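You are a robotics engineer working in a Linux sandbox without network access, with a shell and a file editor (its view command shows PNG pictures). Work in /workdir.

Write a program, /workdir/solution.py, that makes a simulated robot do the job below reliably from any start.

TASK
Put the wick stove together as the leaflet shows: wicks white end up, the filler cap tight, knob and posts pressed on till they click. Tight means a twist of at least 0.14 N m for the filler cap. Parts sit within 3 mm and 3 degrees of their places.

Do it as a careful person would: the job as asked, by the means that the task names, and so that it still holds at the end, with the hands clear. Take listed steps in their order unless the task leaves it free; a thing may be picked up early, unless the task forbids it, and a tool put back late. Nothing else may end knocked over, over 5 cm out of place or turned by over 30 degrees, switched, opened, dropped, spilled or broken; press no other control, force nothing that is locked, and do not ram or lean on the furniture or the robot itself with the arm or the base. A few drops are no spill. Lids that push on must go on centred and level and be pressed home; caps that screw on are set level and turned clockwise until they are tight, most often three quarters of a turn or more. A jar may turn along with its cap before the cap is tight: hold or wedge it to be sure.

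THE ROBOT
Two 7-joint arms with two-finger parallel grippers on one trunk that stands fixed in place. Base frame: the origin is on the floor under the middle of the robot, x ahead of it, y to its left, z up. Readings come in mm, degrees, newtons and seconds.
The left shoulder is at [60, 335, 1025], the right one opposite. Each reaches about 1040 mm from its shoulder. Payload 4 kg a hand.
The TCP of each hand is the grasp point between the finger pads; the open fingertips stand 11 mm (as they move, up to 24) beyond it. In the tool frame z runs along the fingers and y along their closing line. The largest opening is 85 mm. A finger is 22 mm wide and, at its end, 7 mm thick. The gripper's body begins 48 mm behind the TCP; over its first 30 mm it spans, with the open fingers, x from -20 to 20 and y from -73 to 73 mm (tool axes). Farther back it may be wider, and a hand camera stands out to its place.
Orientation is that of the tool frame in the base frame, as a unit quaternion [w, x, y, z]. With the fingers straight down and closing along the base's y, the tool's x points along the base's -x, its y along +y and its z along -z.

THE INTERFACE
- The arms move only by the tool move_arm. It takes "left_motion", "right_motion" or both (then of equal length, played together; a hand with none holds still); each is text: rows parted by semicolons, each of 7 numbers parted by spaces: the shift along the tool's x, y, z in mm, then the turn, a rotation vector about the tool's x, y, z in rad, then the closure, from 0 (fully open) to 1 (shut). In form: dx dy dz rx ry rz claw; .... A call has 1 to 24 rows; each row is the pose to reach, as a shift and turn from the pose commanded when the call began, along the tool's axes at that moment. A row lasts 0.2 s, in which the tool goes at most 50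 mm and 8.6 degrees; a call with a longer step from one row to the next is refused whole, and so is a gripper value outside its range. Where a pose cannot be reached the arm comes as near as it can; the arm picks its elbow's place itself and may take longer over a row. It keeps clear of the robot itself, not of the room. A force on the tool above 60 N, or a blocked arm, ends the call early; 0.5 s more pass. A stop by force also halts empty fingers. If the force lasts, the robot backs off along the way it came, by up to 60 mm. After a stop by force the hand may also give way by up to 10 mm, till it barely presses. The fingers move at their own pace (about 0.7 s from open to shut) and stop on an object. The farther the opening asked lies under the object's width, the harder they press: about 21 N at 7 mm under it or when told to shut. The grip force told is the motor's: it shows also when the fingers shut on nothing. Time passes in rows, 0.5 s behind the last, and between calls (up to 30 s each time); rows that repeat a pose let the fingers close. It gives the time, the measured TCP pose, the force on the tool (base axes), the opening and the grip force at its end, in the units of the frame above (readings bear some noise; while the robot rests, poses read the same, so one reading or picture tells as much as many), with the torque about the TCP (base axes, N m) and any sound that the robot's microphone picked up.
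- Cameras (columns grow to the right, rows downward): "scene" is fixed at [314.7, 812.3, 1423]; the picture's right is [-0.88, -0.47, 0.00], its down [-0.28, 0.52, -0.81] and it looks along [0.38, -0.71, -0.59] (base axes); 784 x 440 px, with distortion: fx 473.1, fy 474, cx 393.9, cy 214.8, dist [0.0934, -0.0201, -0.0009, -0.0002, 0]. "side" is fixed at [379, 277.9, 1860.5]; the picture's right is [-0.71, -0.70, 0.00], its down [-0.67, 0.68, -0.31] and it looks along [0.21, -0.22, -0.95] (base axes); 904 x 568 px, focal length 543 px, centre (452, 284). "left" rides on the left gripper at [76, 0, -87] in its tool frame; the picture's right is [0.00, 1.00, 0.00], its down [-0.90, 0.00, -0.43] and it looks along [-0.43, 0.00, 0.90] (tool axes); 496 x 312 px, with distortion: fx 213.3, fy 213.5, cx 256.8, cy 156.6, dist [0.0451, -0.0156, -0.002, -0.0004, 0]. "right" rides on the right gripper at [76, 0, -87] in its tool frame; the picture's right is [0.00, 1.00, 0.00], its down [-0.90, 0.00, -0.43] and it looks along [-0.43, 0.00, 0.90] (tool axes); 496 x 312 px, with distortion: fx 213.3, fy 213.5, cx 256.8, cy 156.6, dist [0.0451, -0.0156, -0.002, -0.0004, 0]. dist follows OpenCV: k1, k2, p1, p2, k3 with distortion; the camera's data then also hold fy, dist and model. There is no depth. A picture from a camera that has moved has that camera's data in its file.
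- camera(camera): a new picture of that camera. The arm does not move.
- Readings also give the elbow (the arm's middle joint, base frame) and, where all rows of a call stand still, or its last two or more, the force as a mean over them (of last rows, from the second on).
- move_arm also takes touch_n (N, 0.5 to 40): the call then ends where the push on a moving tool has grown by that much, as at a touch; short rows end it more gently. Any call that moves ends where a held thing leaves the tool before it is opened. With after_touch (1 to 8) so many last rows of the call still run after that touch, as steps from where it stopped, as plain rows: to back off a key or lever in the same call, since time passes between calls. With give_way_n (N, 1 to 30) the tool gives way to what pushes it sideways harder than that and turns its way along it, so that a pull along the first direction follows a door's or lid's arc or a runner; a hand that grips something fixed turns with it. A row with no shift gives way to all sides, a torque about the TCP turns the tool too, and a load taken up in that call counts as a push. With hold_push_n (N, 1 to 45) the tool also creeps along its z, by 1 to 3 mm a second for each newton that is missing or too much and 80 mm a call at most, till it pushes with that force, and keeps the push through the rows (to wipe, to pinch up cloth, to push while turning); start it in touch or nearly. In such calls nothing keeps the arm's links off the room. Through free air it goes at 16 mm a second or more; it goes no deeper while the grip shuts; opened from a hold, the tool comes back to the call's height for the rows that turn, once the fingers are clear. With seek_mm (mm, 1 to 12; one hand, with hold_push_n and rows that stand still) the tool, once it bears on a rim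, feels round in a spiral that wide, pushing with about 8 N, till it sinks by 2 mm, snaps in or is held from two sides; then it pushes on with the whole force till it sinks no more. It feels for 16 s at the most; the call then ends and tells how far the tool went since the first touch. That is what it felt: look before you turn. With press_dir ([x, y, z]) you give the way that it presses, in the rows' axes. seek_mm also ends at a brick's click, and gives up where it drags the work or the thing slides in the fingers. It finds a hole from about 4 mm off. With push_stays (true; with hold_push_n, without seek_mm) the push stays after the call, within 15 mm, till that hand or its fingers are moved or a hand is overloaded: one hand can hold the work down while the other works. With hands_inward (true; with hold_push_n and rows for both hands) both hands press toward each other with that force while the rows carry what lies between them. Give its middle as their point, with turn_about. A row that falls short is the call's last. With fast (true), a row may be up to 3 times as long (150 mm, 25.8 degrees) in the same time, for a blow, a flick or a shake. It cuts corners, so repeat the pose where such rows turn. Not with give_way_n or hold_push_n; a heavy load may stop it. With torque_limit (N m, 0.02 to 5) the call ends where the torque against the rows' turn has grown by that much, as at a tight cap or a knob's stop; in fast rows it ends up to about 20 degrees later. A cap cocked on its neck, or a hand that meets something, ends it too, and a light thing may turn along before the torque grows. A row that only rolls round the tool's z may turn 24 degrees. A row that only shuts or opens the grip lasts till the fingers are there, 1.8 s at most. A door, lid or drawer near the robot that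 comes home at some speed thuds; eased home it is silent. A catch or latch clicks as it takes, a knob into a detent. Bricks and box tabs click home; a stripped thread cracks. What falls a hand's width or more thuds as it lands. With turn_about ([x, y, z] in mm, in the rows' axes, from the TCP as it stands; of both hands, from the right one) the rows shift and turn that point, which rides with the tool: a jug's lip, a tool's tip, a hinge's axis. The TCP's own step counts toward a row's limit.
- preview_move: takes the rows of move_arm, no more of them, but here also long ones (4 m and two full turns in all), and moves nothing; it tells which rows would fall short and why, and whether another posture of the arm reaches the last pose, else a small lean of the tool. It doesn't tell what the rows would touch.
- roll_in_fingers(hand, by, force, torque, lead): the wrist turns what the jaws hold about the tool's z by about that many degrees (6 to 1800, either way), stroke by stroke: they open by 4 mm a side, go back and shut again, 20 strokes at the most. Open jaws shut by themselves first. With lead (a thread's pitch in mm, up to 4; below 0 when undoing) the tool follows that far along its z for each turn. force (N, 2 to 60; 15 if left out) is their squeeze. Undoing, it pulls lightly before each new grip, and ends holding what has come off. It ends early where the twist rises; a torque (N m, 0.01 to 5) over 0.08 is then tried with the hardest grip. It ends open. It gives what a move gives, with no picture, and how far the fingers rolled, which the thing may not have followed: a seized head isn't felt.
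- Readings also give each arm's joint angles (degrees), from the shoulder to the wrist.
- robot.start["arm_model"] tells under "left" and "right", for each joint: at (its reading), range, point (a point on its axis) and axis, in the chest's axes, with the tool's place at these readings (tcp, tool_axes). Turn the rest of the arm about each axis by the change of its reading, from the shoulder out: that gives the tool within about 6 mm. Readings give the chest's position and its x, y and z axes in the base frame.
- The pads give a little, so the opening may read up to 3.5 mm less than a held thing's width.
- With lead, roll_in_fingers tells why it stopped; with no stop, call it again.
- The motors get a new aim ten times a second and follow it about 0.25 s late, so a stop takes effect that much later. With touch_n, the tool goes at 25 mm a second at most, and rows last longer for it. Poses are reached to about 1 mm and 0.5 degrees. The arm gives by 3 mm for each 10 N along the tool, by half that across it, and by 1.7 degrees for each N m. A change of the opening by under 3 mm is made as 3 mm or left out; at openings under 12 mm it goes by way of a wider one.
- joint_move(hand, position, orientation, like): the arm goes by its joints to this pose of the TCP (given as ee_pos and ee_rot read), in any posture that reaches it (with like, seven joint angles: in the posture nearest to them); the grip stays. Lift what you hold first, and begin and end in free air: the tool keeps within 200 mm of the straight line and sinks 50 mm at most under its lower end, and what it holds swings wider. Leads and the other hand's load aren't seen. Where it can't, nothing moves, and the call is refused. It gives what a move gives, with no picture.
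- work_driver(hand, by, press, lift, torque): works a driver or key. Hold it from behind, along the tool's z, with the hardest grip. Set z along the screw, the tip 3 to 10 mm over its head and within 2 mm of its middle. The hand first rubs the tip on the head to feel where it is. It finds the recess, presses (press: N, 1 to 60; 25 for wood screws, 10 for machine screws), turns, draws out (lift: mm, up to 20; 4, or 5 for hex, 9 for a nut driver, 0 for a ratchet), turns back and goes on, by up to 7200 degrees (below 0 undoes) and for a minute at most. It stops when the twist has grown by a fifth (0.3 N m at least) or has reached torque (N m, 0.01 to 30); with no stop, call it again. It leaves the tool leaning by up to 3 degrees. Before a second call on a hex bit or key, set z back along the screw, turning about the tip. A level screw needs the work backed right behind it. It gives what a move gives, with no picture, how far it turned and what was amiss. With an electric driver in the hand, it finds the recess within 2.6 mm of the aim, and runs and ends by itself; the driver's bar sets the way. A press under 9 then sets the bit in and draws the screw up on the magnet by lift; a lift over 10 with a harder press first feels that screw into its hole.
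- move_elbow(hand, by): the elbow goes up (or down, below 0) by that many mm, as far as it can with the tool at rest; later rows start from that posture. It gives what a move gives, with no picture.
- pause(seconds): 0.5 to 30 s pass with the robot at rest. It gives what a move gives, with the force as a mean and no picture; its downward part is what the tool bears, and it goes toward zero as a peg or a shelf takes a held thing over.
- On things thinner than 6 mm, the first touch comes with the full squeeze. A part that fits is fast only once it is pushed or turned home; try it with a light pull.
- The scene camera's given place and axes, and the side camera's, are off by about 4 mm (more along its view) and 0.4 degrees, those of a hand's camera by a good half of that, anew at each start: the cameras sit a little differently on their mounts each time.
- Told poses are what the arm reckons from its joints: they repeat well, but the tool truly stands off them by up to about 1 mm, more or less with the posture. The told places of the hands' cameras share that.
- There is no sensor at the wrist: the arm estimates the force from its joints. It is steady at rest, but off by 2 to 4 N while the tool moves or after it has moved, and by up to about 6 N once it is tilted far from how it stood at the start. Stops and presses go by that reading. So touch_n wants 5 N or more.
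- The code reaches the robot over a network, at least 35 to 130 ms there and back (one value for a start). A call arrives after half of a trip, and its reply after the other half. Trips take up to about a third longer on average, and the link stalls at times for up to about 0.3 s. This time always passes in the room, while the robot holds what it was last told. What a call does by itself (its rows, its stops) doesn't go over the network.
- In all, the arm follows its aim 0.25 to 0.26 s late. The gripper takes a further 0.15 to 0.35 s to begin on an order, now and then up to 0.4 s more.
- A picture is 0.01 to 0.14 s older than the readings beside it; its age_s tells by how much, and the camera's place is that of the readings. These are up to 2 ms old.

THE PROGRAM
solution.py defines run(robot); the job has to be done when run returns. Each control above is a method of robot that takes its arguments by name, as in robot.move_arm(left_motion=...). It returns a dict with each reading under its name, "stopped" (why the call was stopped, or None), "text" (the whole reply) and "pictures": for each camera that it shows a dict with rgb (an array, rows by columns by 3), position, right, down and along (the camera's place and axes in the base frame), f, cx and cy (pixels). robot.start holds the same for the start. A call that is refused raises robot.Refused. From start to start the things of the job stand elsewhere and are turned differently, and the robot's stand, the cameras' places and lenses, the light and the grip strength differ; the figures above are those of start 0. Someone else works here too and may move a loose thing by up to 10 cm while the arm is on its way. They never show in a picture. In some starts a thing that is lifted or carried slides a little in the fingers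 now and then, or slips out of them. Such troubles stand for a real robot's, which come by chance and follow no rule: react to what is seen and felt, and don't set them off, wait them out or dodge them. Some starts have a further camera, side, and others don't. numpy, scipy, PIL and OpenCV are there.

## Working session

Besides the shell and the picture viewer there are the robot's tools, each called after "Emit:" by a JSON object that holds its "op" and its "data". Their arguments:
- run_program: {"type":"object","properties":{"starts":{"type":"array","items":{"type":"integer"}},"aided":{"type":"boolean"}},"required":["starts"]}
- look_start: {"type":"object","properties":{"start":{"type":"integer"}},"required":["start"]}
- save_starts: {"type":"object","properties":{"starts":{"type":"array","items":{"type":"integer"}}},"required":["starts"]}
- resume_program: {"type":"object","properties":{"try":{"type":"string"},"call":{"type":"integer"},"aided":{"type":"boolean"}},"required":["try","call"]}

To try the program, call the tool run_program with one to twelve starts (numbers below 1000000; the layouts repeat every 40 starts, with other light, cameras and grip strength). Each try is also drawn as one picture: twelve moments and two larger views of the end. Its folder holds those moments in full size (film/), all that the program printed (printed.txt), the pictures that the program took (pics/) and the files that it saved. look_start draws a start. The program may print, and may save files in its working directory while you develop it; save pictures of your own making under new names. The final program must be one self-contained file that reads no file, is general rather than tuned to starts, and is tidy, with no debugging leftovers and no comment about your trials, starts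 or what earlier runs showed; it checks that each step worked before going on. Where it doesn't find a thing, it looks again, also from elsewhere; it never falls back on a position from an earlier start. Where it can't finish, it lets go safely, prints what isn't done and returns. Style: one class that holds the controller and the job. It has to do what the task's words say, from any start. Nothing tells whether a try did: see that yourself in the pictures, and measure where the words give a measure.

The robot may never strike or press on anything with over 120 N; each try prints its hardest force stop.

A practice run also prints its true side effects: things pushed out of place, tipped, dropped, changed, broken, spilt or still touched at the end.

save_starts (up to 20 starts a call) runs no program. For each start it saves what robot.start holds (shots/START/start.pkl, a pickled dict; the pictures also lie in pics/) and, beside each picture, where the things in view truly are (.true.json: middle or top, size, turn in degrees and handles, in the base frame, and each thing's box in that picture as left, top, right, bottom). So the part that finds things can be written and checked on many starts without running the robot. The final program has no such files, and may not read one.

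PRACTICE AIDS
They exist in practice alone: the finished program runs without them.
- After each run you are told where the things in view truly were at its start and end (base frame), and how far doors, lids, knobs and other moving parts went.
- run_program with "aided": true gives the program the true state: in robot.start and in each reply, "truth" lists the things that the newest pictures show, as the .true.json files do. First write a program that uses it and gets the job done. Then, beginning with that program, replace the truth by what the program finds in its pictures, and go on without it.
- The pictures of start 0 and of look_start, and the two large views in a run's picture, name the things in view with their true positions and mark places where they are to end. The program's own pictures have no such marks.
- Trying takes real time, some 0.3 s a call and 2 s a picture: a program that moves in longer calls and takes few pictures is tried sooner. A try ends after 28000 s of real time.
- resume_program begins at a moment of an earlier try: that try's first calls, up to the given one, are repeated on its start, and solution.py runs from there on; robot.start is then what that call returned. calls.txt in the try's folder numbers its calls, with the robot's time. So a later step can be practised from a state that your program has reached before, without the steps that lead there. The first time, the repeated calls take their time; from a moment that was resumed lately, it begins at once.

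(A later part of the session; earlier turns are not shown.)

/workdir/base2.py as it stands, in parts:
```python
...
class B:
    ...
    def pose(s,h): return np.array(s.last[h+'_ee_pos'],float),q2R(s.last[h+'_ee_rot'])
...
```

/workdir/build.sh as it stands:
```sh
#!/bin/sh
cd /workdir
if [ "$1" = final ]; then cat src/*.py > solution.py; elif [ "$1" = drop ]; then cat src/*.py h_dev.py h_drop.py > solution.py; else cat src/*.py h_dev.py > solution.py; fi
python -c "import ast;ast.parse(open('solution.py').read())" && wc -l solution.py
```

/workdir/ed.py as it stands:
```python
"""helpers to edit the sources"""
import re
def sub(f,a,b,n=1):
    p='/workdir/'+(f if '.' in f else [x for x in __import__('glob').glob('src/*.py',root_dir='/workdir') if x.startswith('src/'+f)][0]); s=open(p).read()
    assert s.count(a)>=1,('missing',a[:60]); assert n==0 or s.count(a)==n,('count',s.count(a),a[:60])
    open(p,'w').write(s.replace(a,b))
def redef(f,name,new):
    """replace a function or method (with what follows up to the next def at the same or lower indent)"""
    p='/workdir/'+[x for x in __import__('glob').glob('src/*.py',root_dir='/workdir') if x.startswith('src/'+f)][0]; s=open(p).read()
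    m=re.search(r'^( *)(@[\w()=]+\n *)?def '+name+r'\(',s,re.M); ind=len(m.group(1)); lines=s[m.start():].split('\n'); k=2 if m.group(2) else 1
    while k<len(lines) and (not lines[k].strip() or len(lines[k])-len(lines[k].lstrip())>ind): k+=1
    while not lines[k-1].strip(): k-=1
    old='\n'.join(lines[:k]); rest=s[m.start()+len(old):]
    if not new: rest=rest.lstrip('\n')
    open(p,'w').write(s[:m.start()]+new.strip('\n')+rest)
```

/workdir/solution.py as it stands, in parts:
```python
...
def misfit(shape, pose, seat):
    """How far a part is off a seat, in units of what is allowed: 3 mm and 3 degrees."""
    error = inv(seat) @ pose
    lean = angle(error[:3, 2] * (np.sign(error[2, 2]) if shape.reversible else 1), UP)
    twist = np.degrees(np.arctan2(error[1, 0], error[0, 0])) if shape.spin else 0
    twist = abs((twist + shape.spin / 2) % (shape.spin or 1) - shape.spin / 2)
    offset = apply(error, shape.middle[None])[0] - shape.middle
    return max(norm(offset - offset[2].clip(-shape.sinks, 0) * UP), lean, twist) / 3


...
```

```bash
cd /workdir; cat src/c_robot.py src/d_views.py src/f_plan.py
```

```text
# ------------------------------------------------------------------ the robot

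HANDS = ("left", "right")
OPEN = 85.0
UPPER_ARM, FOREARM, WRIST = 420.8, 314.3, 310.0
REST = np.array([380, 480, 1080])       # where the left hand waits; the right one waits opposite
CAMERA = shift(75.7, 0, -87) @ turn(y=-25.5) @ turn(z=90)      # nominal, in the tool frame


def fingertip(opening):
    """How far the fingertips stand beyond the TCP."""
    return np.sqrt(57.49 ** 2 - (opening / 2 - 5.7) ** 2) - 33.3


@lru_cache(maxsize=None)
def hand_model(opening):
    """The hand's solids, and points on it with the room that each one needs."""
    h, tip = opening / 2, fingertip(opening)
    fingers, bulk = [], []
    for s in (-1, 1):
        fingers += [box((-11, 11), (s * h, s * (h + 7)), (tip - 8, tip)),
                    box((-11, 11), (s * h, s * (h + 13)), (tip - 38, tip - 6))]
        bulk += [box((-18, 18), (s * (h + 2), s * (h + 32)), (tip - 55, tip - 38)),
                 box((-16, 16), (s * (2 + 0.4 * h), s * (58 + 0.4 * h)), (-90, tip - 55))]
    bulk += [box((-20, 20), (-40, 40), (-100, -48)), box((20, 100), (-15, 15), (-115, -83)),
             box((-56, -30), (-20, 20), (-118, -82)), box((35, 82), (-47, 47), (-166, -138))]
    wrist = grid([0], [0], span(-WRIST, -135, 20))
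    groups = [(skin(s, 4.5), 0) for s in fingers] + [(skin(s, 13), 4) for s in bulk] + [(wrist, 54)]
    return Record(fingers=fingers + bulk[:4], points=np.concatenate([p for p, _ in groups]),
                  room=np.concatenate([np.full(len(p), room) for p, room in groups]))


def arm_posture(shoulder, tools):
    """Wrist and elbow of the arm with its elbow up, for tool poses."""
    wrist = tools[..., :3, 3] - WRIST * tools[..., :3, 2]
    length = norm(wrist - shoulder, axis=-1, keepdims=True)
    out = (wrist - shoulder) / length
    along = (UPPER_ARM ** 2 - FOREARM ** 2 + length ** 2) / (2 * length)
    rise = np.sqrt(np.maximum(UPPER_ARM ** 2 - along ** 2, 0))
    return wrist, shoulder + along * out + rise * unit(UP - out * out[..., 2:])


def strain(shoulder, tools, beyond=np.inf):
    """How awkward tool poses are for the arm: 0 is easy, `beyond` or more is out of reach."""
    wrist, elbow = arm_posture(shoulder, tools)
    length, pointing = norm(wrist - shoulder, axis=-1), tools[..., :3, 2]
    bend = angle(wrist - elbow, pointing)
    roll = angle(np.cross(pointing, wrist - elbow), tools[..., :3, 1])
    other_arm = np.array([shoulder[:2], REST[:2] * [1, np.sign(shoulder[1])]]) * [1, -1]
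    gap = norm(wrist[..., None, :2] - other_arm, axis=-1).min(-1)
    cost = 0
    for value, easy, limit in ((length, 640, 722), (length, 400, 310), (bend, 92, 112), (bend, 45, 18),
                               (roll, 80, 140), (gap, 240, 185), (angle(pointing, -UP), 20, 62)):
        excess = np.maximum((value - easy) / (limit - easy), 0)
        cost = cost + np.where(excess > 1, beyond * np.maximum(excess, 1) ** 4, excess ** 2)
    return cost


# ------------------------------------------------------------------ pictures

def camera_pose(picture):
    return np.r_[np.column_stack([picture[key] for key in ("right", "down", "along", "position")]), [[0, 0, 0, 1]]]


def make_view(picture, pose, tool, opening):
    """An undistorted picture taken from `pose`; `free` marks the pixels that the hand leaves open."""
    height, width = picture["rgb"].shape[:2]
    lens = np.array([[picture["f"], 0, picture["cx"]], [0, picture.get("fy", picture["f"]), picture["cy"]], [0, 0, 1]])
    x, y = cv2.initUndistortRectifyMap(lens, np.array(picture.get("dist", [0.0] * 5), float), None, lens,
                                       (width, height), cv2.CV_32FC1)
    image = cv2.remap(picture["rgb"].astype(np.float32), x, y, cv2.INTER_CUBIC, borderMode=cv2.BORDER_REPLICATE)
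    view = Record(image=image.clip(0, 255), lens=lens, pose=pose, eye=pose[:3, 3], maps={}, before=None,
                  trust=1)
    free = ((x > 3) & (x < width - 4) & (y > 3) & (y < height - 4)).astype(np.uint8)
    if tool is not None:
        for solid in hand_model(round(opening)).fingers:
            pixels = project(view, apply(tool, grid(*zip(solid.low, solid.high))))
            cv2.fillConvexPoly(free, cv2.convexHull(pixels.round().astype(np.int32)), 0)
    view.free = cv2.erode(free, np.ones((3, 3), np.uint8), borderValue=0) > 0
    tone = 85 * np.log(view.image + 80)
    grey = tone.mean(2, keepdims=True)
    view.tone = 0.8 * grey + 2.5 * (tone - grey)
    return view


def project(view, points):
    p = (points - view.eye) @ (view.pose[:3, :3] @ view.lens.T)
    return p[..., :2] / np.maximum(p[..., 2:], 1e-3)


def pixel_index(view, pixels):
    """Row and column of the nearest pixels; what lies outside falls on the border, which is never free."""
    height, width = view.free.shape
    return ((pixels[..., 1] + 0.5).clip(0, height - 1).astype(int),
            (pixels[..., 0] + 0.5).clip(0, width - 1).astype(int))


def unblocked(points, seen, eye, things):
    """Those of the seen points that no thing hides from the eye."""
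    for thing in things:
        back = inv(thing.pose)
        local, origin = apply(back, points), apply(back, eye[None])[0]
        near = seen & (norm(np.cross(unit(local - origin), thing.shape.middle - origin), axis=-1) < thing.shape.radius)
        if near.any():
            seen[near] = ~np.any([hides(solid, local[near], origin[None]) for solid in thing.shape.solids], axis=0)
    return seen


def outline(shape, poses, view, blockers=(), stride=1):
    """A model's edges as a view shows them, for one pose or many."""
    eye = apply(inv(poses), view.eye[None])
    edges = [np.broadcast_to(shape.edges[::stride], poses.shape[:-2] + shape.edges[::stride].shape)]
    for solid in shape.solids:
        if solid.round and solid.colour and solid.high - solid.low > 8:
            side = line((0, 0, solid.low), (0, 0, solid.high), max(3, solid.outer / 8))[::stride]
            x, y, _ = np.moveaxis(eye - solid.pose[:3, 3], -1, 0)
            bearing = np.degrees(np.arctan2(y, x))
            spread = np.degrees(np.arccos(np.minimum(solid.outer / np.hypot(x, y), 1)))
            for x, y in (polar(solid.outer, bearing - spread), polar(solid.outer, bearing + spread)):
                edges.append(np.stack(np.broadcast_arrays(x + solid.pose[0, 3], y + solid.pose[1, 3], *side.T[2:]), -1))
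    edges = np.concatenate(edges, -2)
    points = apply(poses, edges[..., :3])
    pixels = project(view, points)
    steps = 10 * (project(view, apply(poses, edges[..., :3] + 0.1 * edges[..., 3:])) - pixels)
    exposed = unblocked(points, view.free[pixel_index(view, pixels)], view.eye, blockers)
    seen = exposed.copy()
    for solid in shape.solids:
        seen &= ~hides(solid, edges[..., :3], eye)
    normals = unit(steps[..., ::-1] * [1, -1])
    full = norm(edges[..., 3:], axis=-1) * view.lens[0, 0] / norm(eye - shape.middle, axis=-1)
    if shape.plain:
        beyond = normals @ np.swapaxes(pixels, -1, -2) - (normals * pixels).sum(-1, keepdims=True)
        outermost = np.minimum(beyond.max(-1), -beyond.min(-1)) < 0.4
        seen, full = seen & outermost, norm(steps, axis=-1) * outermost
    return Record(points=points, pixels=pixels, normals=normals, seen=seen,
                  lengths=norm(steps, axis=-1) * seen, exposed=(full * exposed).sum(-1), whole=full.sum(-1))


def nearest_edges(view, pixels, normals, reach):
    """The offsets along the normals at which the picture has an edge, and the edges' contrast."""
    steps = np.arange(-reach - 2.5, reach + 2.51, 0.5)
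    profile = 0
    for aside in (-1, 0, 1):
        spots = (pixels + aside * normals[:, ::-1] * [1, -1])[:, None] + steps[:, None] * normals[:, None]
        profile = profile + cv2.remap(view.tone, spots.astype(np.float32), None, cv2.INTER_CUBIC) / 3
    slope = 2 * norm(ndimage.gaussian_filter1d(profile, 1.3, axis=1, order=1), axis=2)
    before, here, after = slope[:, :-2], slope[:, 1:-1], slope[:, 2:]
    steps = steps[1:-1]
    peaks = here * (here >= before) * (here > after) * (abs(steps) <= reach) * np.exp(-0.5 * (steps / reach) ** 2)
    best = np.arange(len(pixels)), peaks.argmax(1)
    bend = np.minimum(before[best] - 2 * here[best] + after[best], -1e-6)
    return steps[best[1]] + (0.25 * (before[best] - after[best]) / bend).clip(-0.5, 0.5), peaks[best]


def fit(things, views, sigma, reaches=(4, 3, 2, 1.5, 1.5), blockers=(), pivot=None):
    """The small common motion of some things that lays their edges on those of the pictures.

    sigma tells how far they may stray: along and about the axes of `pivot`.
    """
    pivot = shift(*middle(things[0])) if pivot is None else pivot
    axes, stiffness, change = pivot[:3, :3], np.diag(1 / np.square(sigma)), np.zeros(6)
    motion = np.eye(4)
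    for reach in reaches:
        slopes, offsets, weights = [np.zeros((0, 6))], [[]], [[]]
        for view, thing in product(views, things):
            edges = outline(thing.shape, motion @ thing.pose, view, [other for other in blockers if other is not thing])
            if not edges.seen.any():
                continue
            points, pixels, normals = edges.points[edges.seen], edges.pixels[edges.seen], edges.normals[edges.seen]
            offset, contrast = nearest_edges(view, pixels, normals, reach)
            pull = 10 * ((project(view, points + 0.1 * axes.T[:, None]) - pixels) * normals).sum(-1).T
            slopes.append(np.c_[pull, np.radians(np.cross((points - pivot[:3, 3]) @ axes, pull))])
            offsets.append(offset)
            weights.append(contrast ** 2 / (contrast ** 2 + 25) * np.minimum(edges.lengths[edges.seen] / 2, 1))
        slopes, offsets, weights = (np.concatenate(v) for v in (slopes, offsets, weights))
        offsets = offsets + slopes @ change
        for scale in (reach, reach / 2, reach / 3, reach / 3):
            weighted = slopes.T * weights / (1 + ((offsets - slopes @ change) / scale) ** 2)
            change = np.linalg.solve(weighted @ slopes + stiffness, weighted @ offsets)
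        motion = pivot @ shift(*change[:3]) @ turn(*change[3:]) @ inv(pivot)
    return motion


def fitted(shape, pose, views, sigma, **options):
    return fit([Record(shape=shape, pose=pose)], views, sigma, **options) @ pose


def calibrate(pictures, opening):
    """Where a hand's camera truly sits in the tool frame, from the open fingers in its pictures."""
    tip, edges = fingertip(opening), []
    for y in (-opening / 2, opening / 2):
        s = np.sign(y)
        edges += [line((-11, y, tip - 33), (-11, y, tip - 6), 2), line((-7, y, tip), (7, y, tip), 2),
                  line((9.6, y + 2 * s, tip - 1.8), (9.6, y + 5 * s, tip - 1.8), 0.8),
                  line((11, y + 6.5 * s, tip - 5), (11, y + 6.5 * s, tip - 30), 2.5),
                  line((11, y + 2 * s, tip - 37.5), (11, y + 5.5 * s, tip - 37.5), 0.8)]
    views = [make_view(picture, CAMERA, None, opening) for picture in pictures]
    fingers = Record(solids=[], edges=np.concatenate(edges), middle=np.zeros(3), plain=False)
    return inv(fitted(fingers, np.eye(4), views, [3] * 3 + [0.1] * 3, pivot=CAMERA,
                      reaches=(12, 10, 8, 6, 4, 3, 2, 1.5, 1.2, 1.2))) @ CAMERA


# ------------------------------------------------------------------ planning

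HOVER = 45      # how far behind its grasp a hand takes a last look
MARGIN = 16     # the least gap at which a hand and its load pass things


def room(tools, opening, things, horizon=70):
    """How near the hand comes to any of the things, at each tool pose."""
    hand = hand_model(round(opening))
    return (separation(things, apply(tools, hand.points), horizon) - hand.room).min(-1)


def crowding(gaps):
    """What it costs to pass things at these gaps."""
    return np.where(gaps < 0.6, np.inf, (np.maximum(7 - gaps, 0) / 6) ** 2)


def effort(arm, tools, rise=0):
    """What it costs an arm to reach tool poses and to rise from them."""
    across = np.maximum(-arm.side * tools[..., 1, 3] - 100, 0) / 200
    return (strain(arm.shoulder, tools) + strain(arm.shoulder, shift(z=rise) @ tools)) / 2 + across ** 4


@lru_cache(maxsize=None)
def holds(name):
    """The ways to hold a part: the tool's poses in its frame, their grips, costs, levers and fingers' corners."""
    part, found = make_thing(name, np.eye(4)), []
    for grip in part.shape.grips:
        tip = fingertip(grip.width)
        pads = [(0, grip.depth), (0, grip.depth / 2), (0, 1)]
        pads += [(side * (11 - inset), inset) for inset in (5.5, 3.6, 2.1) for side in (-1, 1)]
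        ways = np.array([(anchor, x, depth, pitch, flip) for anchor, (x, depth), pitch, flip in product(
            grip.anchors, pads, range(-180, 180, 15), (0, 180) if grip.x or grip.y else (0,))])
        anchor, x, depth, pitch, flip = ways.T
        tools = (turn(z=grip.yaw) @ shift(grip.x, grip.y, anchor) @ turn(z=flip) @ turn(y=pitch) @ DOWN
                 @ shift(-x, 0, depth - tip))
        heights = np.arange(grip.low, grip.high) + 0.5
        on_pad = apply(inv(tools) @ turn(z=grip.yaw), grid([grip.x], [grip.y], heights))
        touching = (abs(on_pad[..., 0]) <= 11) & (on_pad[..., 2] <= tip)
        contact = np.maximum(touching.sum(1), 0.1)
        cost = (8 / np.minimum(contact, 22) + np.minimum(abs(pitch), 45) / (45 if grip.y else 90)
                + abs(anchor - grip.anchors[0]) / 60 + abs(x) / 25 + (grip.depth - depth) / (10 if grip.y else 40))
        if part.shape.rod:
            slant = angle((tools @ CAMERA)[:, :3, 3], UP)
            cost += part.shape.height / 110 * np.maximum(1 - slant / 12, 0)      # the camera can't see its foot
        lever = abs(touching @ heights / contact - part.shape.middle[2]) * part.shape.height / 150 / contact
        corners = np.concatenate([grid([-11, 11], np.array([-1, 1]) * (grip.width / 2 + out), [tip - back])
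                                  for out, back in ((4, 0), (16, 6), (35, 38))])
        for k in np.nonzero((contact >= 4) & (room(tools, grip.width + 6, [part]) > 0))[0]:
            found.append(Record(tool=tools[k], grip=grip, cost=cost[k], lever=lever[k], corners=corners))
    return found


def cheapest(costs, extra):
    """The index with the least total cost, and that cost; `extra` is asked for as few indices as need be."""
    best = None, np.inf
    order = np.argsort(costs)
    for batch in np.split(order, range(6, len(order), 6)):
        batch = batch[costs[batch] < best[1]]
        if not len(batch):
            break
        totals = costs[batch] + extra(batch)
        best = min(best, (batch[totals.argmin()], totals.min()), key=lambda pair: pair[1])
    return best


def squared_up(thing):
    """A thing's pose; if it is round, turned about its axis so that its y is level."""
    if thing.shape.spin:
        return thing.pose
    x, y, _ = thing.pose[2, :3]
    return thing.pose @ turn(z=np.degrees(np.arctan2(y, x)))


def grasp_options(arms, thing, turns, goals, tolls, obstacles):
    """For each arm and hold, the tool poses at which a thing may be taken and set down, and what each costs."""
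    shape, ways = thing.shape, holds(thing.name)
    held, corners = (np.array(column)[:, None] for column in zip(*((way.tool, way.corners) for way in ways)))
    for arm, end in product(arms, [np.eye(4)] + [shape.flip] * shape.reversible):
        pose = squared_up(thing) @ end
        tools = pose @ turns @ held, goals @ held
        costs = [effort(arm, tools[0], HOVER + 15), effort(arm, tools[1], shape.rise + 10) + tolls]
        for cost, poses in zip(costs, tools):
            k, spin = np.nonzero(np.isfinite(cost))
            gaps = separation(obstacles, apply(poses[k, spin], corners[k, 0]), 1).min(1)
            cost[k, spin] += np.where(gaps < 0.6, np.inf, 0)
        lean = max(np.hypot(*pose[:2, 2]), np.hypot(*goals[:, :2, 2].T).max())
        for k, way in enumerate(ways):
            base = way.cost + lean * way.lever + 0.3 * arm.parked
            yield Record(bound=base + costs[0][k].min() + costs[1][k].min(), base=base, arm=arm, pose=pose,
                         grip=way.grip, picks=tools[0][k], places=tools[1][k], costs=[cost[k] for cost in costs])


def transfers(arms, thing, targets, tolls, drops, obstacles):
    """The ways to take a thing and to let it go at one of the heights `drops` over a target, the best first.

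    Each target costs its toll.
    """
    turns = turn(z=np.arange(0, 360, thing.shape.spin or 15))
    which, heights, spins = grid(range(len(targets)), drops, range(len(turns))).T
    goals, tolls = np.array(targets)[which] @ turns[spins], np.array(tolls)[which] + heights / 30
    options = grasp_options(arms, thing, turns, shift(z=heights) @ goals, tolls, obstacles)
    backs, ready = shift(z=-np.array([0, HOVER / 2, HOVER])), []
    for option in sorted((option for option in options if option.bound < np.inf), key=lambda one: one.bound)[:300]:
        while ready and ready[0].cost <= option.bound:
            yield ready.pop(0)
        grip, here = option.grip, make_thing(thing.name, option.pose)

        def near_pick(opening):
            return lambda k: np.maximum(
                crowding(room(option.picks[k, None] @ backs, opening, obstacles).min(1)),
                crowding(4 + room(option.picks[k, None] @ backs, opening, [here]).min(1)))

        def near_place(k):
            tools = option.places[k, None]
            path = np.concatenate([tools @ backs, shift(z=np.array([15, 35])) @ tools], 1)
            return crowding(room(path, grip.release, obstacles).min(1))

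        (pick, pick_cost), opening = min(
            ((cheapest(option.costs[0] + 0.6 * (spare < 16), near_pick(grip.width + spare)), grip.width + spare)
             for spare in (16, 9)), key=lambda pair: pair[0][1])
        place, place_cost = cheapest(option.costs[1], near_place) if pick is not None else (None, 0)
        if place is not None:
            ready.append(Record(cost=option.base + pick_cost + place_cost, arm=option.arm, grip=grip, opening=opening,
                                pose=option.pose, grasp=inv(option.pose) @ option.picks[pick], drop=heights[place],
                                goal=goals[place] @ inv(turns[pick])))
            ready.sort(key=lambda plan: plan.cost)
    yield from ready


def plan_transfer(arms, thing, targets, tolls, drops, obstacles):
    """The best of those ways for which the whole route is within the arm's reach."""
    for plan in islice(transfers(arms, thing, targets, tolls, drops, obstacles), 12):
        start, goal = plan.pose @ plan.grasp, shift(z=thing.shape.rise) @ plan.goal @ plan.grasp
        load = apply(inv(plan.grasp), thing.shape.points)
        route = plan_route(plan.arm, start, goal, plan.grip.width, load, obstacles)
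        if strain(plan.arm.shoulder, route).max() < np.inf:
            return plan
    return None


def plan_look(arms, target, distance, obstacles, slant=30, unlike=(), axis=(0, 0, 0)):
    """The arm and tool pose from which to look at the middle of some points.

    The view differs from earlier ones, most from the last, and runs partly along the axis.
    """
    yaw, pitch, roll = grid(np.arange(0, 360, 15), np.arange(-10, 61, 10), [-20, 0, 20]).T
    tools = turn(z=yaw) @ turn(y=pitch) @ turn(x=roll) @ DOWN
    rays = (tools @ CAMERA)[:, :3, :3] @ unit(np.array([0, -0.14, 1]))
    eyes = target.mean(0) - distance * rays
    tools[:, :3, 3] = eyes - (tools @ CAMERA)[:, :3, 3]
    costs = (angle(rays, -UP) - slant) ** 2 / 400 + abs(roll) / 100 + abs(yaw - 180) / (30 * slant)
    for view, least in zip(unlike[::-1], (50, 30, 30)):
        costs += np.maximum(least - angle(rays, target.mean(0) - view.eye), 0) ** 2 / 200
    costs += 8 * np.maximum(0.55 * norm(axis) - abs(rays @ axis), 0)

    def extra(batch):
        shown = [unblocked(target, np.ones(len(target), bool), eye, obstacles).mean() for eye in eyes[batch]]
        return crowding(room(tools[batch], OPEN, obstacles, 90) - 22) + 6 * (1 - np.array(shown))

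    choices = [(cheapest(costs + effort(arm, tools, 40) + 0.8 * arm.parked, extra), arm) for arm in arms]
    (index, cost), arm = min(choices, key=lambda choice: choice[0][1])
    return (arm, tools[index]) if np.isfinite(cost) else None


def plan_showing(arm, pose, obstacles):
    """The nearest place beside a pose at which the hand's camera sees its rod's foot against a plain ground."""
    load = arm.load
    offsets = grid(span(-40, 40, 5), span(-40, 40, 5), [0])
    tool = pose @ inv(load.hold)
    rims = [apply(thing.pose, points) for thing in obstacles for points in [thing.shape.edges[:, :3]] + [
        apply(solid.pose, ring(solid.outer, solid.high)[:, :3]) for solid in thing.shape.solids if solid.round]]
    ray = unit((pose - tool @ arm.mount)[:3, 3])
    gaps = norm(np.cross(np.concatenate(rims) - pose[:3, 3] - offsets[:, None], ray), axis=-1).min(1)
    costs = np.maximum(13 - gaps, 0) / 2 + norm(offsets, axis=1) / 30 + effort(arm, shift(*offsets.T) @ tool).clip(0, 9)

    def extra(batch):
        ways = shift(*(offsets[batch, None] * span(0.2, 1, 0.2)[:, None]).transpose(2, 0, 1))
        gaps = np.minimum(room(ways @ tool, load.grip.width, obstacles),
                          clearance(load.part.shape, ways @ pose, obstacles))
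        return crowding(gaps.min(1) - 3).clip(0, 20)

    return shift(*offsets[cheapest(costs, extra)[0]]) @ pose


def coordinates(arm, tool):
    """A tool pose as place, lean and roll, the roll counted so that the wrist never winds up."""
    lean = swing(-UP, tool[:3, 2])
    x, y, _ = -(inv(lean) @ tool)[:3, 0]
    out = tool[:3, 3] - WRIST * tool[:3, 2] - arm.shoulder
    bearing = np.degrees(np.arctan2(out[1], out[0]))
    return np.r_[tool[:3, 3], rotation_vector(lean)[:2], (np.degrees(np.arctan2(y, x)) - bearing) % 360 + bearing]


def interpolate(arm, waypoints, step, twist=7.5):
    """Tool poses after the first waypoint along all the others, at most `step` mm and `twist` degrees apart."""
    marks = np.array([coordinates(arm, tool) for tool in waypoints])
    legs = np.diff(marks, axis=0)
    rows = np.maximum(norm(legs[:, :3], axis=1) / step, norm(legs[:, 3:], axis=1) / twist)
    reached = np.r_[0, np.cumsum(rows + 1e-6)]
    x, y, z, lean_x, lean_y, roll = (np.interp(span(0, reached[-1], 1)[1:], reached, values) for values in marks.T)
    return shift(x, y, z) @ turn(lean_x, lean_y) @ turn(z=roll) @ DOWN


def plan_route(arm, start, goal, opening, load, obstacles, floor=0, margin=MARGIN):
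    """Poses from over the start to over the goal that keep hand and load off all things and over the floor."""
    hand = hand_model(round(opening))
    body, needs = np.concatenate([hand.points, load]), np.r_[hand.room, np.zeros(len(load))] + margin
    ceiling = max(map(top, obstacles))

    def lifted(*detour):
        tools = np.concatenate([[start], interpolate(arm, [start, *detour, goal], 20, 10)])
        points = apply(tools, body)
        lowest = (points[..., 2] - needs).min(1)
        least = np.maximum(floor - lowest, 0)
        lifts = np.maximum(ceiling - lowest, least)
        sinking = lifts > least
        while sinking.any():
            gaps = (separation(obstacles, points[sinking] + lifts[sinking, None, None] * UP, 130) - needs).min(1)
            lifts[sinking] = np.maximum(lifts[sinking] - np.maximum(gaps + 4, 0), least[sinking])
            sinking[sinking] = (gaps > 0) & (lifts[sinking] > least[sinking])
        lifts = ndimage.maximum_filter1d(lifts, 3)
        for first, last in combinations(range(len(lifts)), 2):
            between = slice(first, last + 1)
            lifts[between] = np.maximum(lifts[between], np.linspace(lifts[first], lifts[last], last - first + 1))
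        return shift(z=lifts) @ tools

    def cost(tools):
        return tools[:, 2, 3].max() + 1.6 * len(tools) + 40 * strain(arm.shoulder, tools, 8).max()

    routes = [lifted()]
    climbs = routes[0][:, 2, 3].max() > routes[0][[0, -1], 2, 3].max() + 30
    if (climbs and len(load)) or strain(arm.shoulder, routes[0]).max() > 1:
        direct, aside = interpolate(arm, [start, goal], 25), unit(np.cross(UP, goal[:3, 3] - start[:3, 3]))
        routes += [lifted(shift(*(off * aside)) @ direct[round(part * (len(direct) - 1))])
                   for part, off in product((0.4, 0.8, 1), (-160, -100, 100, 160))]
    return min(routes, key=cost)
```

```bash
cd /workdir; cp -r src /tmp/src_033; python - <<'E'
from ed import *
sub('b', '''    """How far a part is off a seat, in units of what is allowed: 3 mm and 3 degrees."""''',
'''    """How far a part is off a seat, in units of what is allowed: 3 mm and 3 degrees.

    Nothing can sink into its seat, so it doesn't count if a part looks a little low.
    """''')
sub('b', 'offset[2].clip(-shape.sinks, 0)', 'offset[2].clip(-shape.sinks - 3, 0)')
sub('d', '''    view = Record(image=image.clip(0, 255), lens=lens, pose=pose, eye=pose[:3, 3], maps={}, before=None,
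                  trust=1)''', '''    view = Record(image=image.clip(0, 255), lens=lens, pose=pose, eye=pose[:3, 3], maps={}, before=None, trust=1)''')
E
./build.sh final; awk 'length>120' solution.py | wc -l; python -m pyflakes solution.py 2>&1 | head; grep -n "open(\|print(\|truth" solution.py
```

```text
1746 solution.py
0
python3.13: No module named pyflakes
1145:            print(f"Stopped: {trouble}.")
1148:        print("Not done: " + ", ".join(left) + "." if left else "The stove is put together.")
1165:                print(f"{part.name}: {trouble}.")
1661:            print(f"A hand is not clear: {trouble}.")
```

Emit:
{"op": "run_program", "data": {"starts": [200,201,202,203,204,205,206,207]}}

```text
start 200: the program ran to its end; ended at 1456 s after 654 calls; force stops 0; side effects: none; picture: runs/034_start200/film.png
truly, at the start (base frame, mm): stove wick middle [584.0, 320.0, 774.0], turned -90.0 degrees; stove wick middle [584.0, 284.0, 774.0], turned -90.0 degrees; stove wick middle [584.0, 248.0, 774.0], turned -90.0 degrees; stove wick middle [584.0, 212.0, 774.0], turned -90.0 degrees; stove wick middle [624.0, 320.0, 774.0], turned -90.0 degrees; stove wick middle [624.0, 284.0, 774.0], turned -90.0 degrees; stove wick middle [624.0, 248.0, 774.0], turned -90.0 degrees; stove wick middle [624.0, 212.0, 774.0], turned -90.0 degrees; inner chimney middle [584.0, -399.0, 784.0], turned -105.0 degrees; outer chimney middle [728.0, -184.0, 787.0], turned 177.0 degrees; heat shield middle [817.0, -372.0, 794.0], turned 87.0 degrees; flame spreader middle [556.0, -149.0, 755.0], turned -112.0 degrees; pan support middle [791.0, 339.0, 752.0], turned -153.0 degrees; filler cap middle [583.0, 414.0, 750.0], turned 127.0 degrees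; wick knob middle [593.0, 25.0, 750.0], turned 54.0 degrees; support post middle [704.0, -280.0, 824.0], turned -90.0 degrees
truly, at the end (base frame, mm): stove wick middle [800.0, 16.0, 836.0], turned 143.0 degrees; stove wick middle [750.0, -5.0, 836.0], turned -171.0 degrees; stove wick middle [729.0, 44.0, 836.0], turned -141.0 degrees; stove wick middle [779.0, 65.0, 836.0], turned 143.0 degrees; stove wick middle [779.0, -5.0, 836.0], turned -33.0 degrees; stove wick middle [729.0, 16.0, 836.0], turned -143.0 degrees; stove wick middle [750.0, 65.0, 836.0], turned -37.0 degrees; stove wick middle [799.0, 45.0, 836.0], turned -134.0 degrees; inner chimney middle [765.0, 30.0, 891.0], turned -123.0 degrees; outer chimney middle [764.0, 31.0, 894.0], turned -106.0 degrees; heat shield middle [765.0, 30.0, 901.0], turned 95.0 degrees; flame spreader middle [765.0, 30.0, 940.0], turned -48.0 degrees; pan support middle [764.0, 30.0, 969.0], turned 150.0 degrees; filler cap middle [716.0, 113.0, 834.0], turned 158.0 degrees; wick knob middle [716.0, -53.0, 839.0], turned 106.0 degrees; support post middle [809.0, 108.0, 887.0], turned 21.0 degrees
The stove is put together.

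start 201: the program ran to its end; ended at 1341 s after 625 calls; force stops 0; side effects: none; picture: runs/034_start201/film.png
truly, at the start (base frame, mm): stove wick middle [434.0, 270.0, 774.0], turned -90.0 degrees; stove wick middle [434.0, 234.0, 774.0], turned -90.0 degrees; stove wick middle [434.0, 198.0, 774.0], turned -90.0 degrees; stove wick middle [434.0, 162.0, 774.0], turned -90.0 degrees; stove wick middle [474.0, 270.0, 774.0], turned -90.0 degrees; stove wick middle [474.0, 234.0, 774.0], turned -90.0 degrees; stove wick middle [474.0, 198.0, 774.0], turned -90.0 degrees; stove wick middle [474.0, 162.0, 774.0], turned -90.0 degrees; inner chimney middle [446.0, -44.0, 784.0], turned 94.0 degrees; outer chimney middle [621.0, -219.0, 787.0], turned 115.0 degrees; heat shield middle [649.0, -398.0, 794.0], turned 12.0 degrees; flame spreader middle [492.0, -446.0, 755.0], turned 140.0 degrees; pan support middle [668.0, 243.0, 752.0], turned 111.0 degrees; filler cap middle [404.0, 408.0, 750.0], turned -47.0 degrees; wick knob middle [456.0, 52.0, 750.0], turned -168.0 degrees; support post middle [554.0, -330.0, 824.0], turned -90.0 degrees
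truly, at the end (base frame, mm): stove wick middle [650.0, -34.0, 836.0], turned -135.0 degrees; stove wick middle [600.0, -55.0, 836.0], turned -129.0 degrees; stove wick middle [579.0, -5.0, 836.0], turned 172.0 degrees; stove wick middle [629.0, 15.0, 836.0], turned -134.0 degrees; stove wick middle [629.0, -54.0, 836.0], turned -56.0 degrees; stove wick middle [579.0, -34.0, 836.0], turned -104.0 degrees; stove wick middle [600.0, 16.0, 836.0], turned 168.0 degrees; stove wick middle [649.0, -5.0, 836.0], turned -168.0 degrees; inner chimney middle [615.0, -20.0, 891.0], turned 8.0 degrees; outer chimney middle [614.0, -20.0, 894.0], turned -103.0 degrees; heat shield middle [615.0, -20.0, 901.0], turned -3.0 degrees; flame spreader middle [615.0, -19.0, 940.0], turned -124.0 degrees; pan support middle [614.0, -20.0, 969.0], turned 150.0 degrees; filler cap middle [566.0, 63.0, 834.0], turned 154.0 degrees; wick knob middle [566.0, -103.0, 839.0], turned 116.0 degrees; support post middle [659.0, 58.0, 887.0], turned 29.0 degrees
The stove is put together.

start 202: the program ran to its end; ended at 1378 s after 629 calls; force stops 0; side effects: none; picture: runs/034_start202/film.png
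truly, at the start (base frame, mm): stove wick middle [384.0, 420.0, 774.0], turned -90.0 degrees; stove wick middle [384.0, 384.0, 774.0], turned -90.0 degrees; stove wick middle [384.0, 348.0, 774.0], turned -90.0 degrees; stove wick middle [384.0, 312.0, 774.0], turned -90.0 degrees; stove wick middle [424.0, 420.0, 774.0], turned -90.0 degrees; stove wick middle [424.0, 384.0, 774.0], turned -90.0 degrees; stove wick middle [424.0, 348.0, 774.0], turned -90.0 degrees; stove wick middle [424.0, 312.0, 774.0], turned -90.0 degrees; inner chimney middle [434.0, -331.0, 778.0], turned 12.0 degrees; outer chimney middle [659.0, -65.0, 787.0], turned -175.0 degrees; heat shield middle [619.0, -215.0, 794.0], turned -90.0 degrees; flame spreader middle [504.0, -69.0, 755.0], turned 54.0 degrees; pan support middle [643.0, 434.0, 752.0], turned -175.0 degrees; filler cap middle [459.0, 574.0, 744.0], turned 8.0 degrees; wick knob middle [417.0, 194.0, 750.0], turned 5.0 degrees; support post middle [504.0, -180.0, 824.0], turned -90.0 degrees
truly, at the end (base frame, mm): stove wick middle [599.0, 115.0, 836.0], turned -22.0 degrees; stove wick middle [549.0, 95.0, 836.0], turned -153.0 degrees; stove wick middle [529.0, 145.0, 836.0], turned -99.0 degrees; stove wick middle [579.0, 165.0, 836.0], turned -33.0 degrees; stove wick middle [578.0, 95.0, 836.0], turned -146.0 degrees; stove wick middle [529.0, 116.0, 836.0], turned -172.0 degrees; stove wick middle [550.0, 165.0, 836.0], turned 38.0 degrees; stove wick middle [599.0, 145.0, 836.0], turned 25.0 degrees; inner chimney middle [564.0, 131.0, 891.0], turned 147.0 degrees; outer chimney middle [564.0, 130.0, 894.0], turned -77.0 degrees; heat shield middle [564.0, 131.0, 901.0], turned -97.0 degrees; flame spreader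 middle [564.0, 132.0, 940.0], turned 153.0 degrees; pan support middle [564.0, 130.0, 969.0], turned 30.0 degrees; filler cap middle [516.0, 213.0, 834.0], turned -160.0 degrees; wick knob middle [516.0, 47.0, 839.0], turned -78.0 degrees; support post middle [609.0, 208.0, 887.0], turned -143.0 degrees
The stove is put together.

start 203: the program ran to its end; ended at 1456 s after 667 calls; force stops 0; side effects: none; picture: runs/034_start203/film.png
truly, at the start (base frame, mm): stove wick middle [484.0, 270.0, 774.0], turned -90.0 degrees; stove wick middle [484.0, 234.0, 774.0], turned -90.0 degrees; stove wick middle [484.0, 198.0, 774.0], turned -90.0 degrees; stove wick middle [484.0, 162.0, 774.0], turned -90.0 degrees; stove wick middle [524.0, 270.0, 774.0], turned -90.0 degrees; stove wick middle [524.0, 234.0, 774.0], turned -90.0 degrees; stove wick middle [524.0, 198.0, 774.0], turned -90.0 degrees; stove wick middle [524.0, 162.0, 774.0], turned -90.0 degrees; inner chimney middle [568.0, -479.0, 778.0], turned -125.0 degrees; outer chimney middle [778.0, -278.0, 787.0], turned -9.0 degrees; heat shield middle [702.0, -435.0, 794.0], turned 79.0 degrees; flame spreader middle [487.0, -68.0, 755.0], turned -153.0 degrees; pan support middle [707.0, 331.0, 752.0], turned 134.0 degrees; filler cap middle [524.0, 363.0, 750.0], turned -51.0 degrees; wick knob middle [501.0, 23.0, 750.0], turned 11.0 degrees; support post middle [604.0, -330.0, 824.0], turned -90.0 degrees
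truly, at the end (base frame, mm): stove wick middle [700.0, -35.0, 836.0], turned -54.0 degrees; stove wick middle [649.0, -55.0, 836.0], turned -122.0 degrees; stove wick middle [629.0, -5.0, 836.0], turned -168.0 degrees; stove wick middle [679.0, 15.0, 836.0], turned -153.0 degrees; stove wick middle [679.0, -56.0, 836.0], turned -39.0 degrees; stove wick middle [629.0, -35.0, 836.0], turned -72.0 degrees; stove wick middle [650.0, 15.0, 836.0], turned -151.0 degrees; stove wick middle [699.0, -5.0, 836.0], turned -152.0 degrees; inner chimney middle [664.0, -19.0, 891.0], turned -22.0 degrees; outer chimney middle [664.0, -21.0, 894.0], turned 9.0 degrees; heat shield middle [665.0, -20.0, 901.0], turned 162.0 degrees; flame spreader middle [664.0, -19.0, 940.0], turned 138.0 degrees; pan support middle [665.0, -20.0, 969.0], turned 150.0 degrees; filler cap middle [616.0, 63.0, 834.0], turned -59.0 degrees; wick knob middle [616.0, -103.0, 839.0], turned 29.0 degrees; support post middle [709.0, 58.0, 887.0], turned 84.0 degrees
flame spreader: it slipped out of the fingers.
The stove is put together.

start 204: the program ran to its end; ended at 1338 s after 637 calls; force stops 0; side effects: none; picture: runs/034_start204/film.png
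truly, at the start (base frame, mm): stove wick middle [434.0, 320.0, 774.0], turned -90.0 degrees; stove wick middle [434.0, 284.0, 774.0], turned -90.0 degrees; stove wick middle [434.0, 248.0, 774.0], turned -90.0 degrees; stove wick middle [434.0, 212.0, 774.0], turned -90.0 degrees; stove wick middle [474.0, 320.0, 774.0], turned -90.0 degrees; stove wick middle [474.0, 284.0, 774.0], turned -90.0 degrees; stove wick middle [474.0, 248.0, 774.0], turned -90.0 degrees; stove wick middle [474.0, 212.0, 774.0], turned -90.0 degrees; inner chimney middle [567.0, -195.0, 784.0], turned -95.0 degrees; outer chimney middle [782.0, -176.0, 782.0], turned -1.0 degrees; heat shield middle [669.0, -315.0, 794.0], turned -90.0 degrees; flame spreader middle [403.0, -38.0, 755.0], turned -174.0 degrees; pan support middle [643.0, 332.0, 752.0], turned 19.0 degrees; filler cap middle [417.0, 396.0, 750.0], turned 77.0 degrees; wick knob middle [432.0, 24.0, 750.0], turned 110.0 degrees; support post middle [554.0, -280.0, 824.0], turned -90.0 degrees
truly, at the end (base frame, mm): stove wick middle [649.0, 15.0, 836.0], turned -85.0 degrees; stove wick middle [599.0, -5.0, 836.0], turned -180.0 degrees; stove wick middle [579.0, 44.0, 836.0], turned -119.0 degrees; stove wick middle [629.0, 65.0, 836.0], turned -114.0 degrees; stove wick middle [629.0, -5.0, 836.0], turned -93.0 degrees; stove wick middle [579.0, 16.0, 836.0], turned -80.0 degrees; stove wick middle [600.0, 65.0, 836.0], turned -120.0 degrees; stove wick middle [649.0, 45.0, 836.0], turned -143.0 degrees; inner chimney middle [614.0, 30.0, 891.0], turned -122.0 degrees; outer chimney middle [614.0, 30.0, 894.0], turned 13.0 degrees; heat shield middle [615.0, 30.0, 901.0], turned -103.0 degrees; flame spreader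 middle [614.0, 31.0, 940.0], turned 158.0 degrees; pan support middle [614.0, 30.0, 969.0], turned 30.0 degrees; filler cap middle [566.0, 113.0, 834.0], turned -29.0 degrees; wick knob middle [566.0, -53.0, 839.0], turned -10.0 degrees; support post middle [659.0, 108.0, 887.0], turned 11.0 degrees
The stove is put together.

start 205: the program ran to its end; ended at 1360 s after 632 calls; force stops 0; side effects: none; picture: runs/034_start205/film.png
truly, at the start (base frame, mm): stove wick middle [434.0, 420.0, 774.0], turned -90.0 degrees; stove wick middle [434.0, 384.0, 774.0], turned -90.0 degrees; stove wick middle [434.0, 348.0, 774.0], turned -90.0 degrees; stove wick middle [434.0, 312.0, 774.0], turned -90.0 degrees; stove wick middle [474.0, 420.0, 774.0], turned -90.0 degrees; stove wick middle [474.0, 384.0, 774.0], turned -90.0 degrees; stove wick middle [474.0, 348.0, 774.0], turned -90.0 degrees; stove wick middle [474.0, 312.0, 774.0], turned -90.0 degrees; inner chimney middle [516.0, -48.0, 784.0], turned -6.0 degrees; outer chimney middle [708.0, -76.0, 787.0], turned -17.0 degrees; heat shield middle [669.0, -215.0, 794.0], turned -90.0 degrees; flame spreader middle [424.0, -178.0, 755.0], turned -95.0 degrees; pan support middle [646.0, 488.0, 752.0], turned 143.0 degrees; filler cap middle [445.0, 467.0, 750.0], turned -84.0 degrees; wick knob middle [427.0, -310.0, 743.0], turned -176.0 degrees; support post middle [554.0, -180.0, 824.0], turned -90.0 degrees
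truly, at the end (base frame, mm): stove wick middle [649.0, 115.0, 836.0], turned 16.0 degrees; stove wick middle [600.0, 94.0, 836.0], turned -22.0 degrees; stove wick middle [579.0, 145.0, 836.0], turned -32.0 degrees; stove wick middle [629.0, 165.0, 836.0], turned -42.0 degrees; stove wick middle [629.0, 95.0, 836.0], turned -144.0 degrees; stove wick middle [579.0, 115.0, 836.0], turned -111.0 degrees; stove wick middle [600.0, 165.0, 836.0], turned 136.0 degrees; stove wick middle [650.0, 144.0, 836.0], turned -151.0 degrees; inner chimney middle [615.0, 130.0, 891.0], turned -112.0 degrees; outer chimney middle [614.0, 130.0, 894.0], turned 47.0 degrees; heat shield middle [615.0, 130.0, 901.0], turned -129.0 degrees; flame spreader middle [615.0, 130.0, 940.0], turned -51.0 degrees; pan support middle [615.0, 130.0, 969.0], turned 150.0 degrees; filler cap middle [566.0, 213.0, 834.0], turned 128.0 degrees; wick knob middle [566.0, 47.0, 839.0], turned 25.0 degrees; support post middle [659.0, 208.0, 887.0], turned 23.0 degrees
The stove is put together.

start 206: the program ran to its end; ended at 1474 s after 695 calls; force stops 0; side effects: none; picture: runs/034_start206/film.png
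truly, at the start (base frame, mm): stove wick middle [484.0, 370.0, 774.0], turned -90.0 degrees; stove wick middle [484.0, 334.0, 774.0], turned -90.0 degrees; stove wick middle [484.0, 298.0, 774.0], turned -90.0 degrees; stove wick middle [484.0, 262.0, 774.0], turned -90.0 degrees; stove wick middle [524.0, 370.0, 774.0], turned -90.0 degrees; stove wick middle [524.0, 334.0, 774.0], turned -90.0 degrees; stove wick middle [524.0, 298.0, 774.0], turned -90.0 degrees; stove wick middle [524.0, 262.0, 774.0], turned -90.0 degrees; inner chimney middle [544.0, -113.0, 784.0], turned 0.0 degrees; outer chimney middle [819.0, -110.0, 784.0], turned 11.0 degrees; heat shield middle [701.0, -325.0, 794.0], turned -83.0 degrees; flame spreader middle [468.0, -283.0, 755.0], turned -155.0 degrees; pan support middle [693.0, 431.0, 752.0], turned -109.0 degrees; filler cap middle [439.0, 518.0, 744.0], turned -107.0 degrees; wick knob middle [628.0, -69.0, 750.0], turned -19.0 degrees; support post middle [604.0, -230.0, 824.0], turned -90.0 degrees
truly, at the end (base frame, mm): stove wick middle [700.0, 65.0, 836.0], turned 144.0 degrees; stove wick middle [650.0, 45.0, 836.0], turned -153.0 degrees; stove wick middle [629.0, 94.0, 836.0], turned -110.0 degrees; stove wick middle [679.0, 45.0, 836.0], turned 155.0 degrees; stove wick middle [629.0, 66.0, 836.0], turned -129.0 degrees; stove wick middle [650.0, 116.0, 836.0], turned -145.0 degrees; stove wick middle [700.0, 94.0, 836.0], turned -108.0 degrees; inner chimney middle [664.0, 80.0, 891.0], turned 75.0 degrees; outer chimney middle [665.0, 80.0, 894.0], turned 101.0 degrees; heat shield middle [664.0, 81.0, 901.0], turned 27.0 degrees; flame spreader middle [664.0, 80.0, 940.0], turned -95.0 degrees; pan support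 middle [664.0, 81.0, 969.0], turned 150.0 degrees; filler cap middle [617.0, 163.0, 834.0], turned 53.0 degrees; wick knob middle [616.0, -3.0, 839.0], turned 0.0 degrees; support post middle [710.0, 158.0, 887.0], turned -74.0 degrees; support post middle [574.0, 80.0, 887.0], turned -30.0 degrees
inner chimney: it slipped out of the fingers.
pan support: it slipped out of the fingers.
The stove is put together.

start 207: the program ran to its end; ended at 1508 s after 686 calls; force stops 0; side effects: none; picture: runs/034_start207/film.png
truly, at the start (base frame, mm): stove wick middle [534.0, 420.0, 774.0], turned -90.0 degrees; stove wick middle [534.0, 384.0, 774.0], turned -90.0 degrees; stove wick middle [534.0, 348.0, 774.0], turned -90.0 degrees; stove wick middle [534.0, 312.0, 774.0], turned -90.0 degrees; stove wick middle [574.0, 420.0, 774.0], turned -90.0 degrees; stove wick middle [574.0, 384.0, 774.0], turned -90.0 degrees; stove wick middle [574.0, 348.0, 774.0], turned -90.0 degrees; stove wick middle [574.0, 312.0, 774.0], turned -90.0 degrees; inner chimney middle [623.0, -91.0, 784.0], turned -18.0 degrees; outer chimney middle [784.0, -70.0, 787.0], turned -90.0 degrees; heat shield middle [752.0, -222.0, 794.0], turned 100.0 degrees; flame spreader middle [496.0, 62.0, 755.0], turned -116.0 degrees; pan support middle [765.0, 400.0, 752.0], turned 165.0 degrees; filler cap middle [583.0, 574.0, 744.0], turned 179.0 degrees; wick knob middle [614.0, -310.0, 745.0], turned -99.0 degrees; support post middle [654.0, -180.0, 824.0], turned -90.0 degrees
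truly, at the end (base frame, mm): stove wick middle [749.0, 115.0, 836.0], turned -176.0 degrees; stove wick middle [700.0, 95.0, 836.0], turned 174.0 degrees; stove wick middle [680.0, 145.0, 836.0], turned 4.0 degrees; stove wick middle [729.0, 165.0, 836.0], turned -49.0 degrees; stove wick middle [729.0, 95.0, 836.0], turned 168.0 degrees; stove wick middle [680.0, 115.0, 836.0], turned -179.0 degrees; stove wick middle [700.0, 165.0, 836.0], turned -45.0 degrees; stove wick middle [749.0, 144.0, 836.0], turned 3.0 degrees; inner chimney middle [715.0, 131.0, 891.0], turned -36.0 degrees; outer chimney middle [714.0, 129.0, 894.0], turned -52.0 degrees; heat shield middle [714.0, 131.0, 901.0], turned 178.0 degrees; flame spreader middle [715.0, 130.0, 940.0], turned -165.0 degrees; pan support middle [715.0, 130.0, 969.0], turned 150.0 degrees; filler cap middle [667.0, 213.0, 834.0], turned 8.0 degrees; wick knob middle [666.0, 47.0, 839.0], turned 17.0 degrees; support post middle [760.0, 208.0, 887.0], turned -79.0 degrees
inner chimney: it slipped out of the fingers.
The stove is put together.
```

View /workdir/runs/034_start206/film.png

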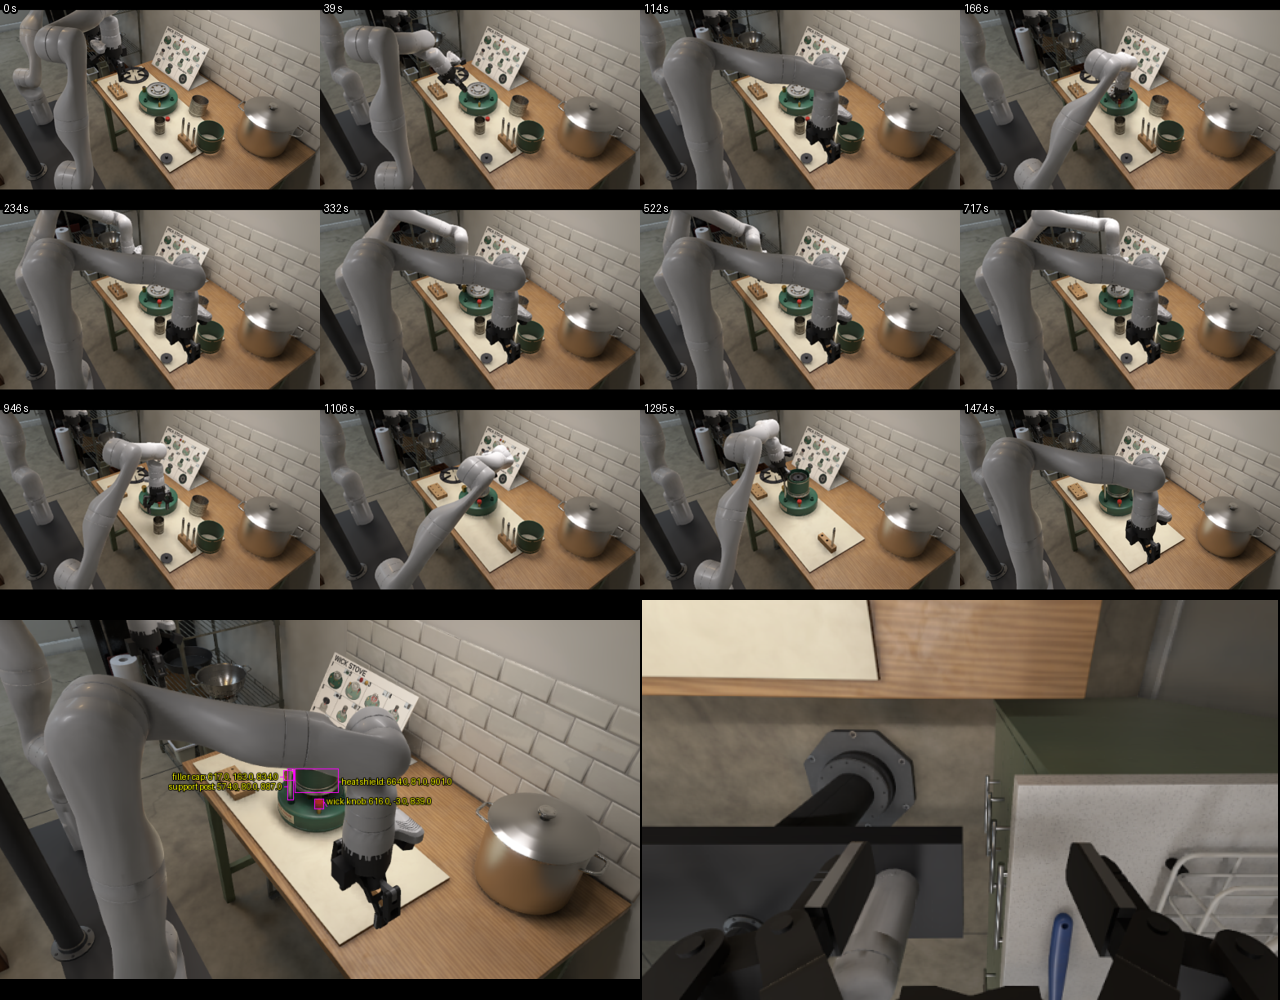

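```bash
cd /workdir; ls runs/034_start206 runs/034_start206/film; ls runs/034_start206/pics | wc -l; ls runs/034_start206/pics | tail -8
```

```text
runs/034_start206:
calls.txt
film
film.png
pics
printed.txt
solution.py

runs/034_start206/film:
00_0s.png
01_39s.png
02_114s.png
03_166s.png
04_234s.png
05_332s.png
06_522s.png
07_717s.png
08_946s.png
09_1106s.png
10_1295s.png
11_1474s.png
348
741_left.json
741_left.png
746_left.json
746_left.png
748_left.json
748_left.png
750_left.json
750_left.png
```

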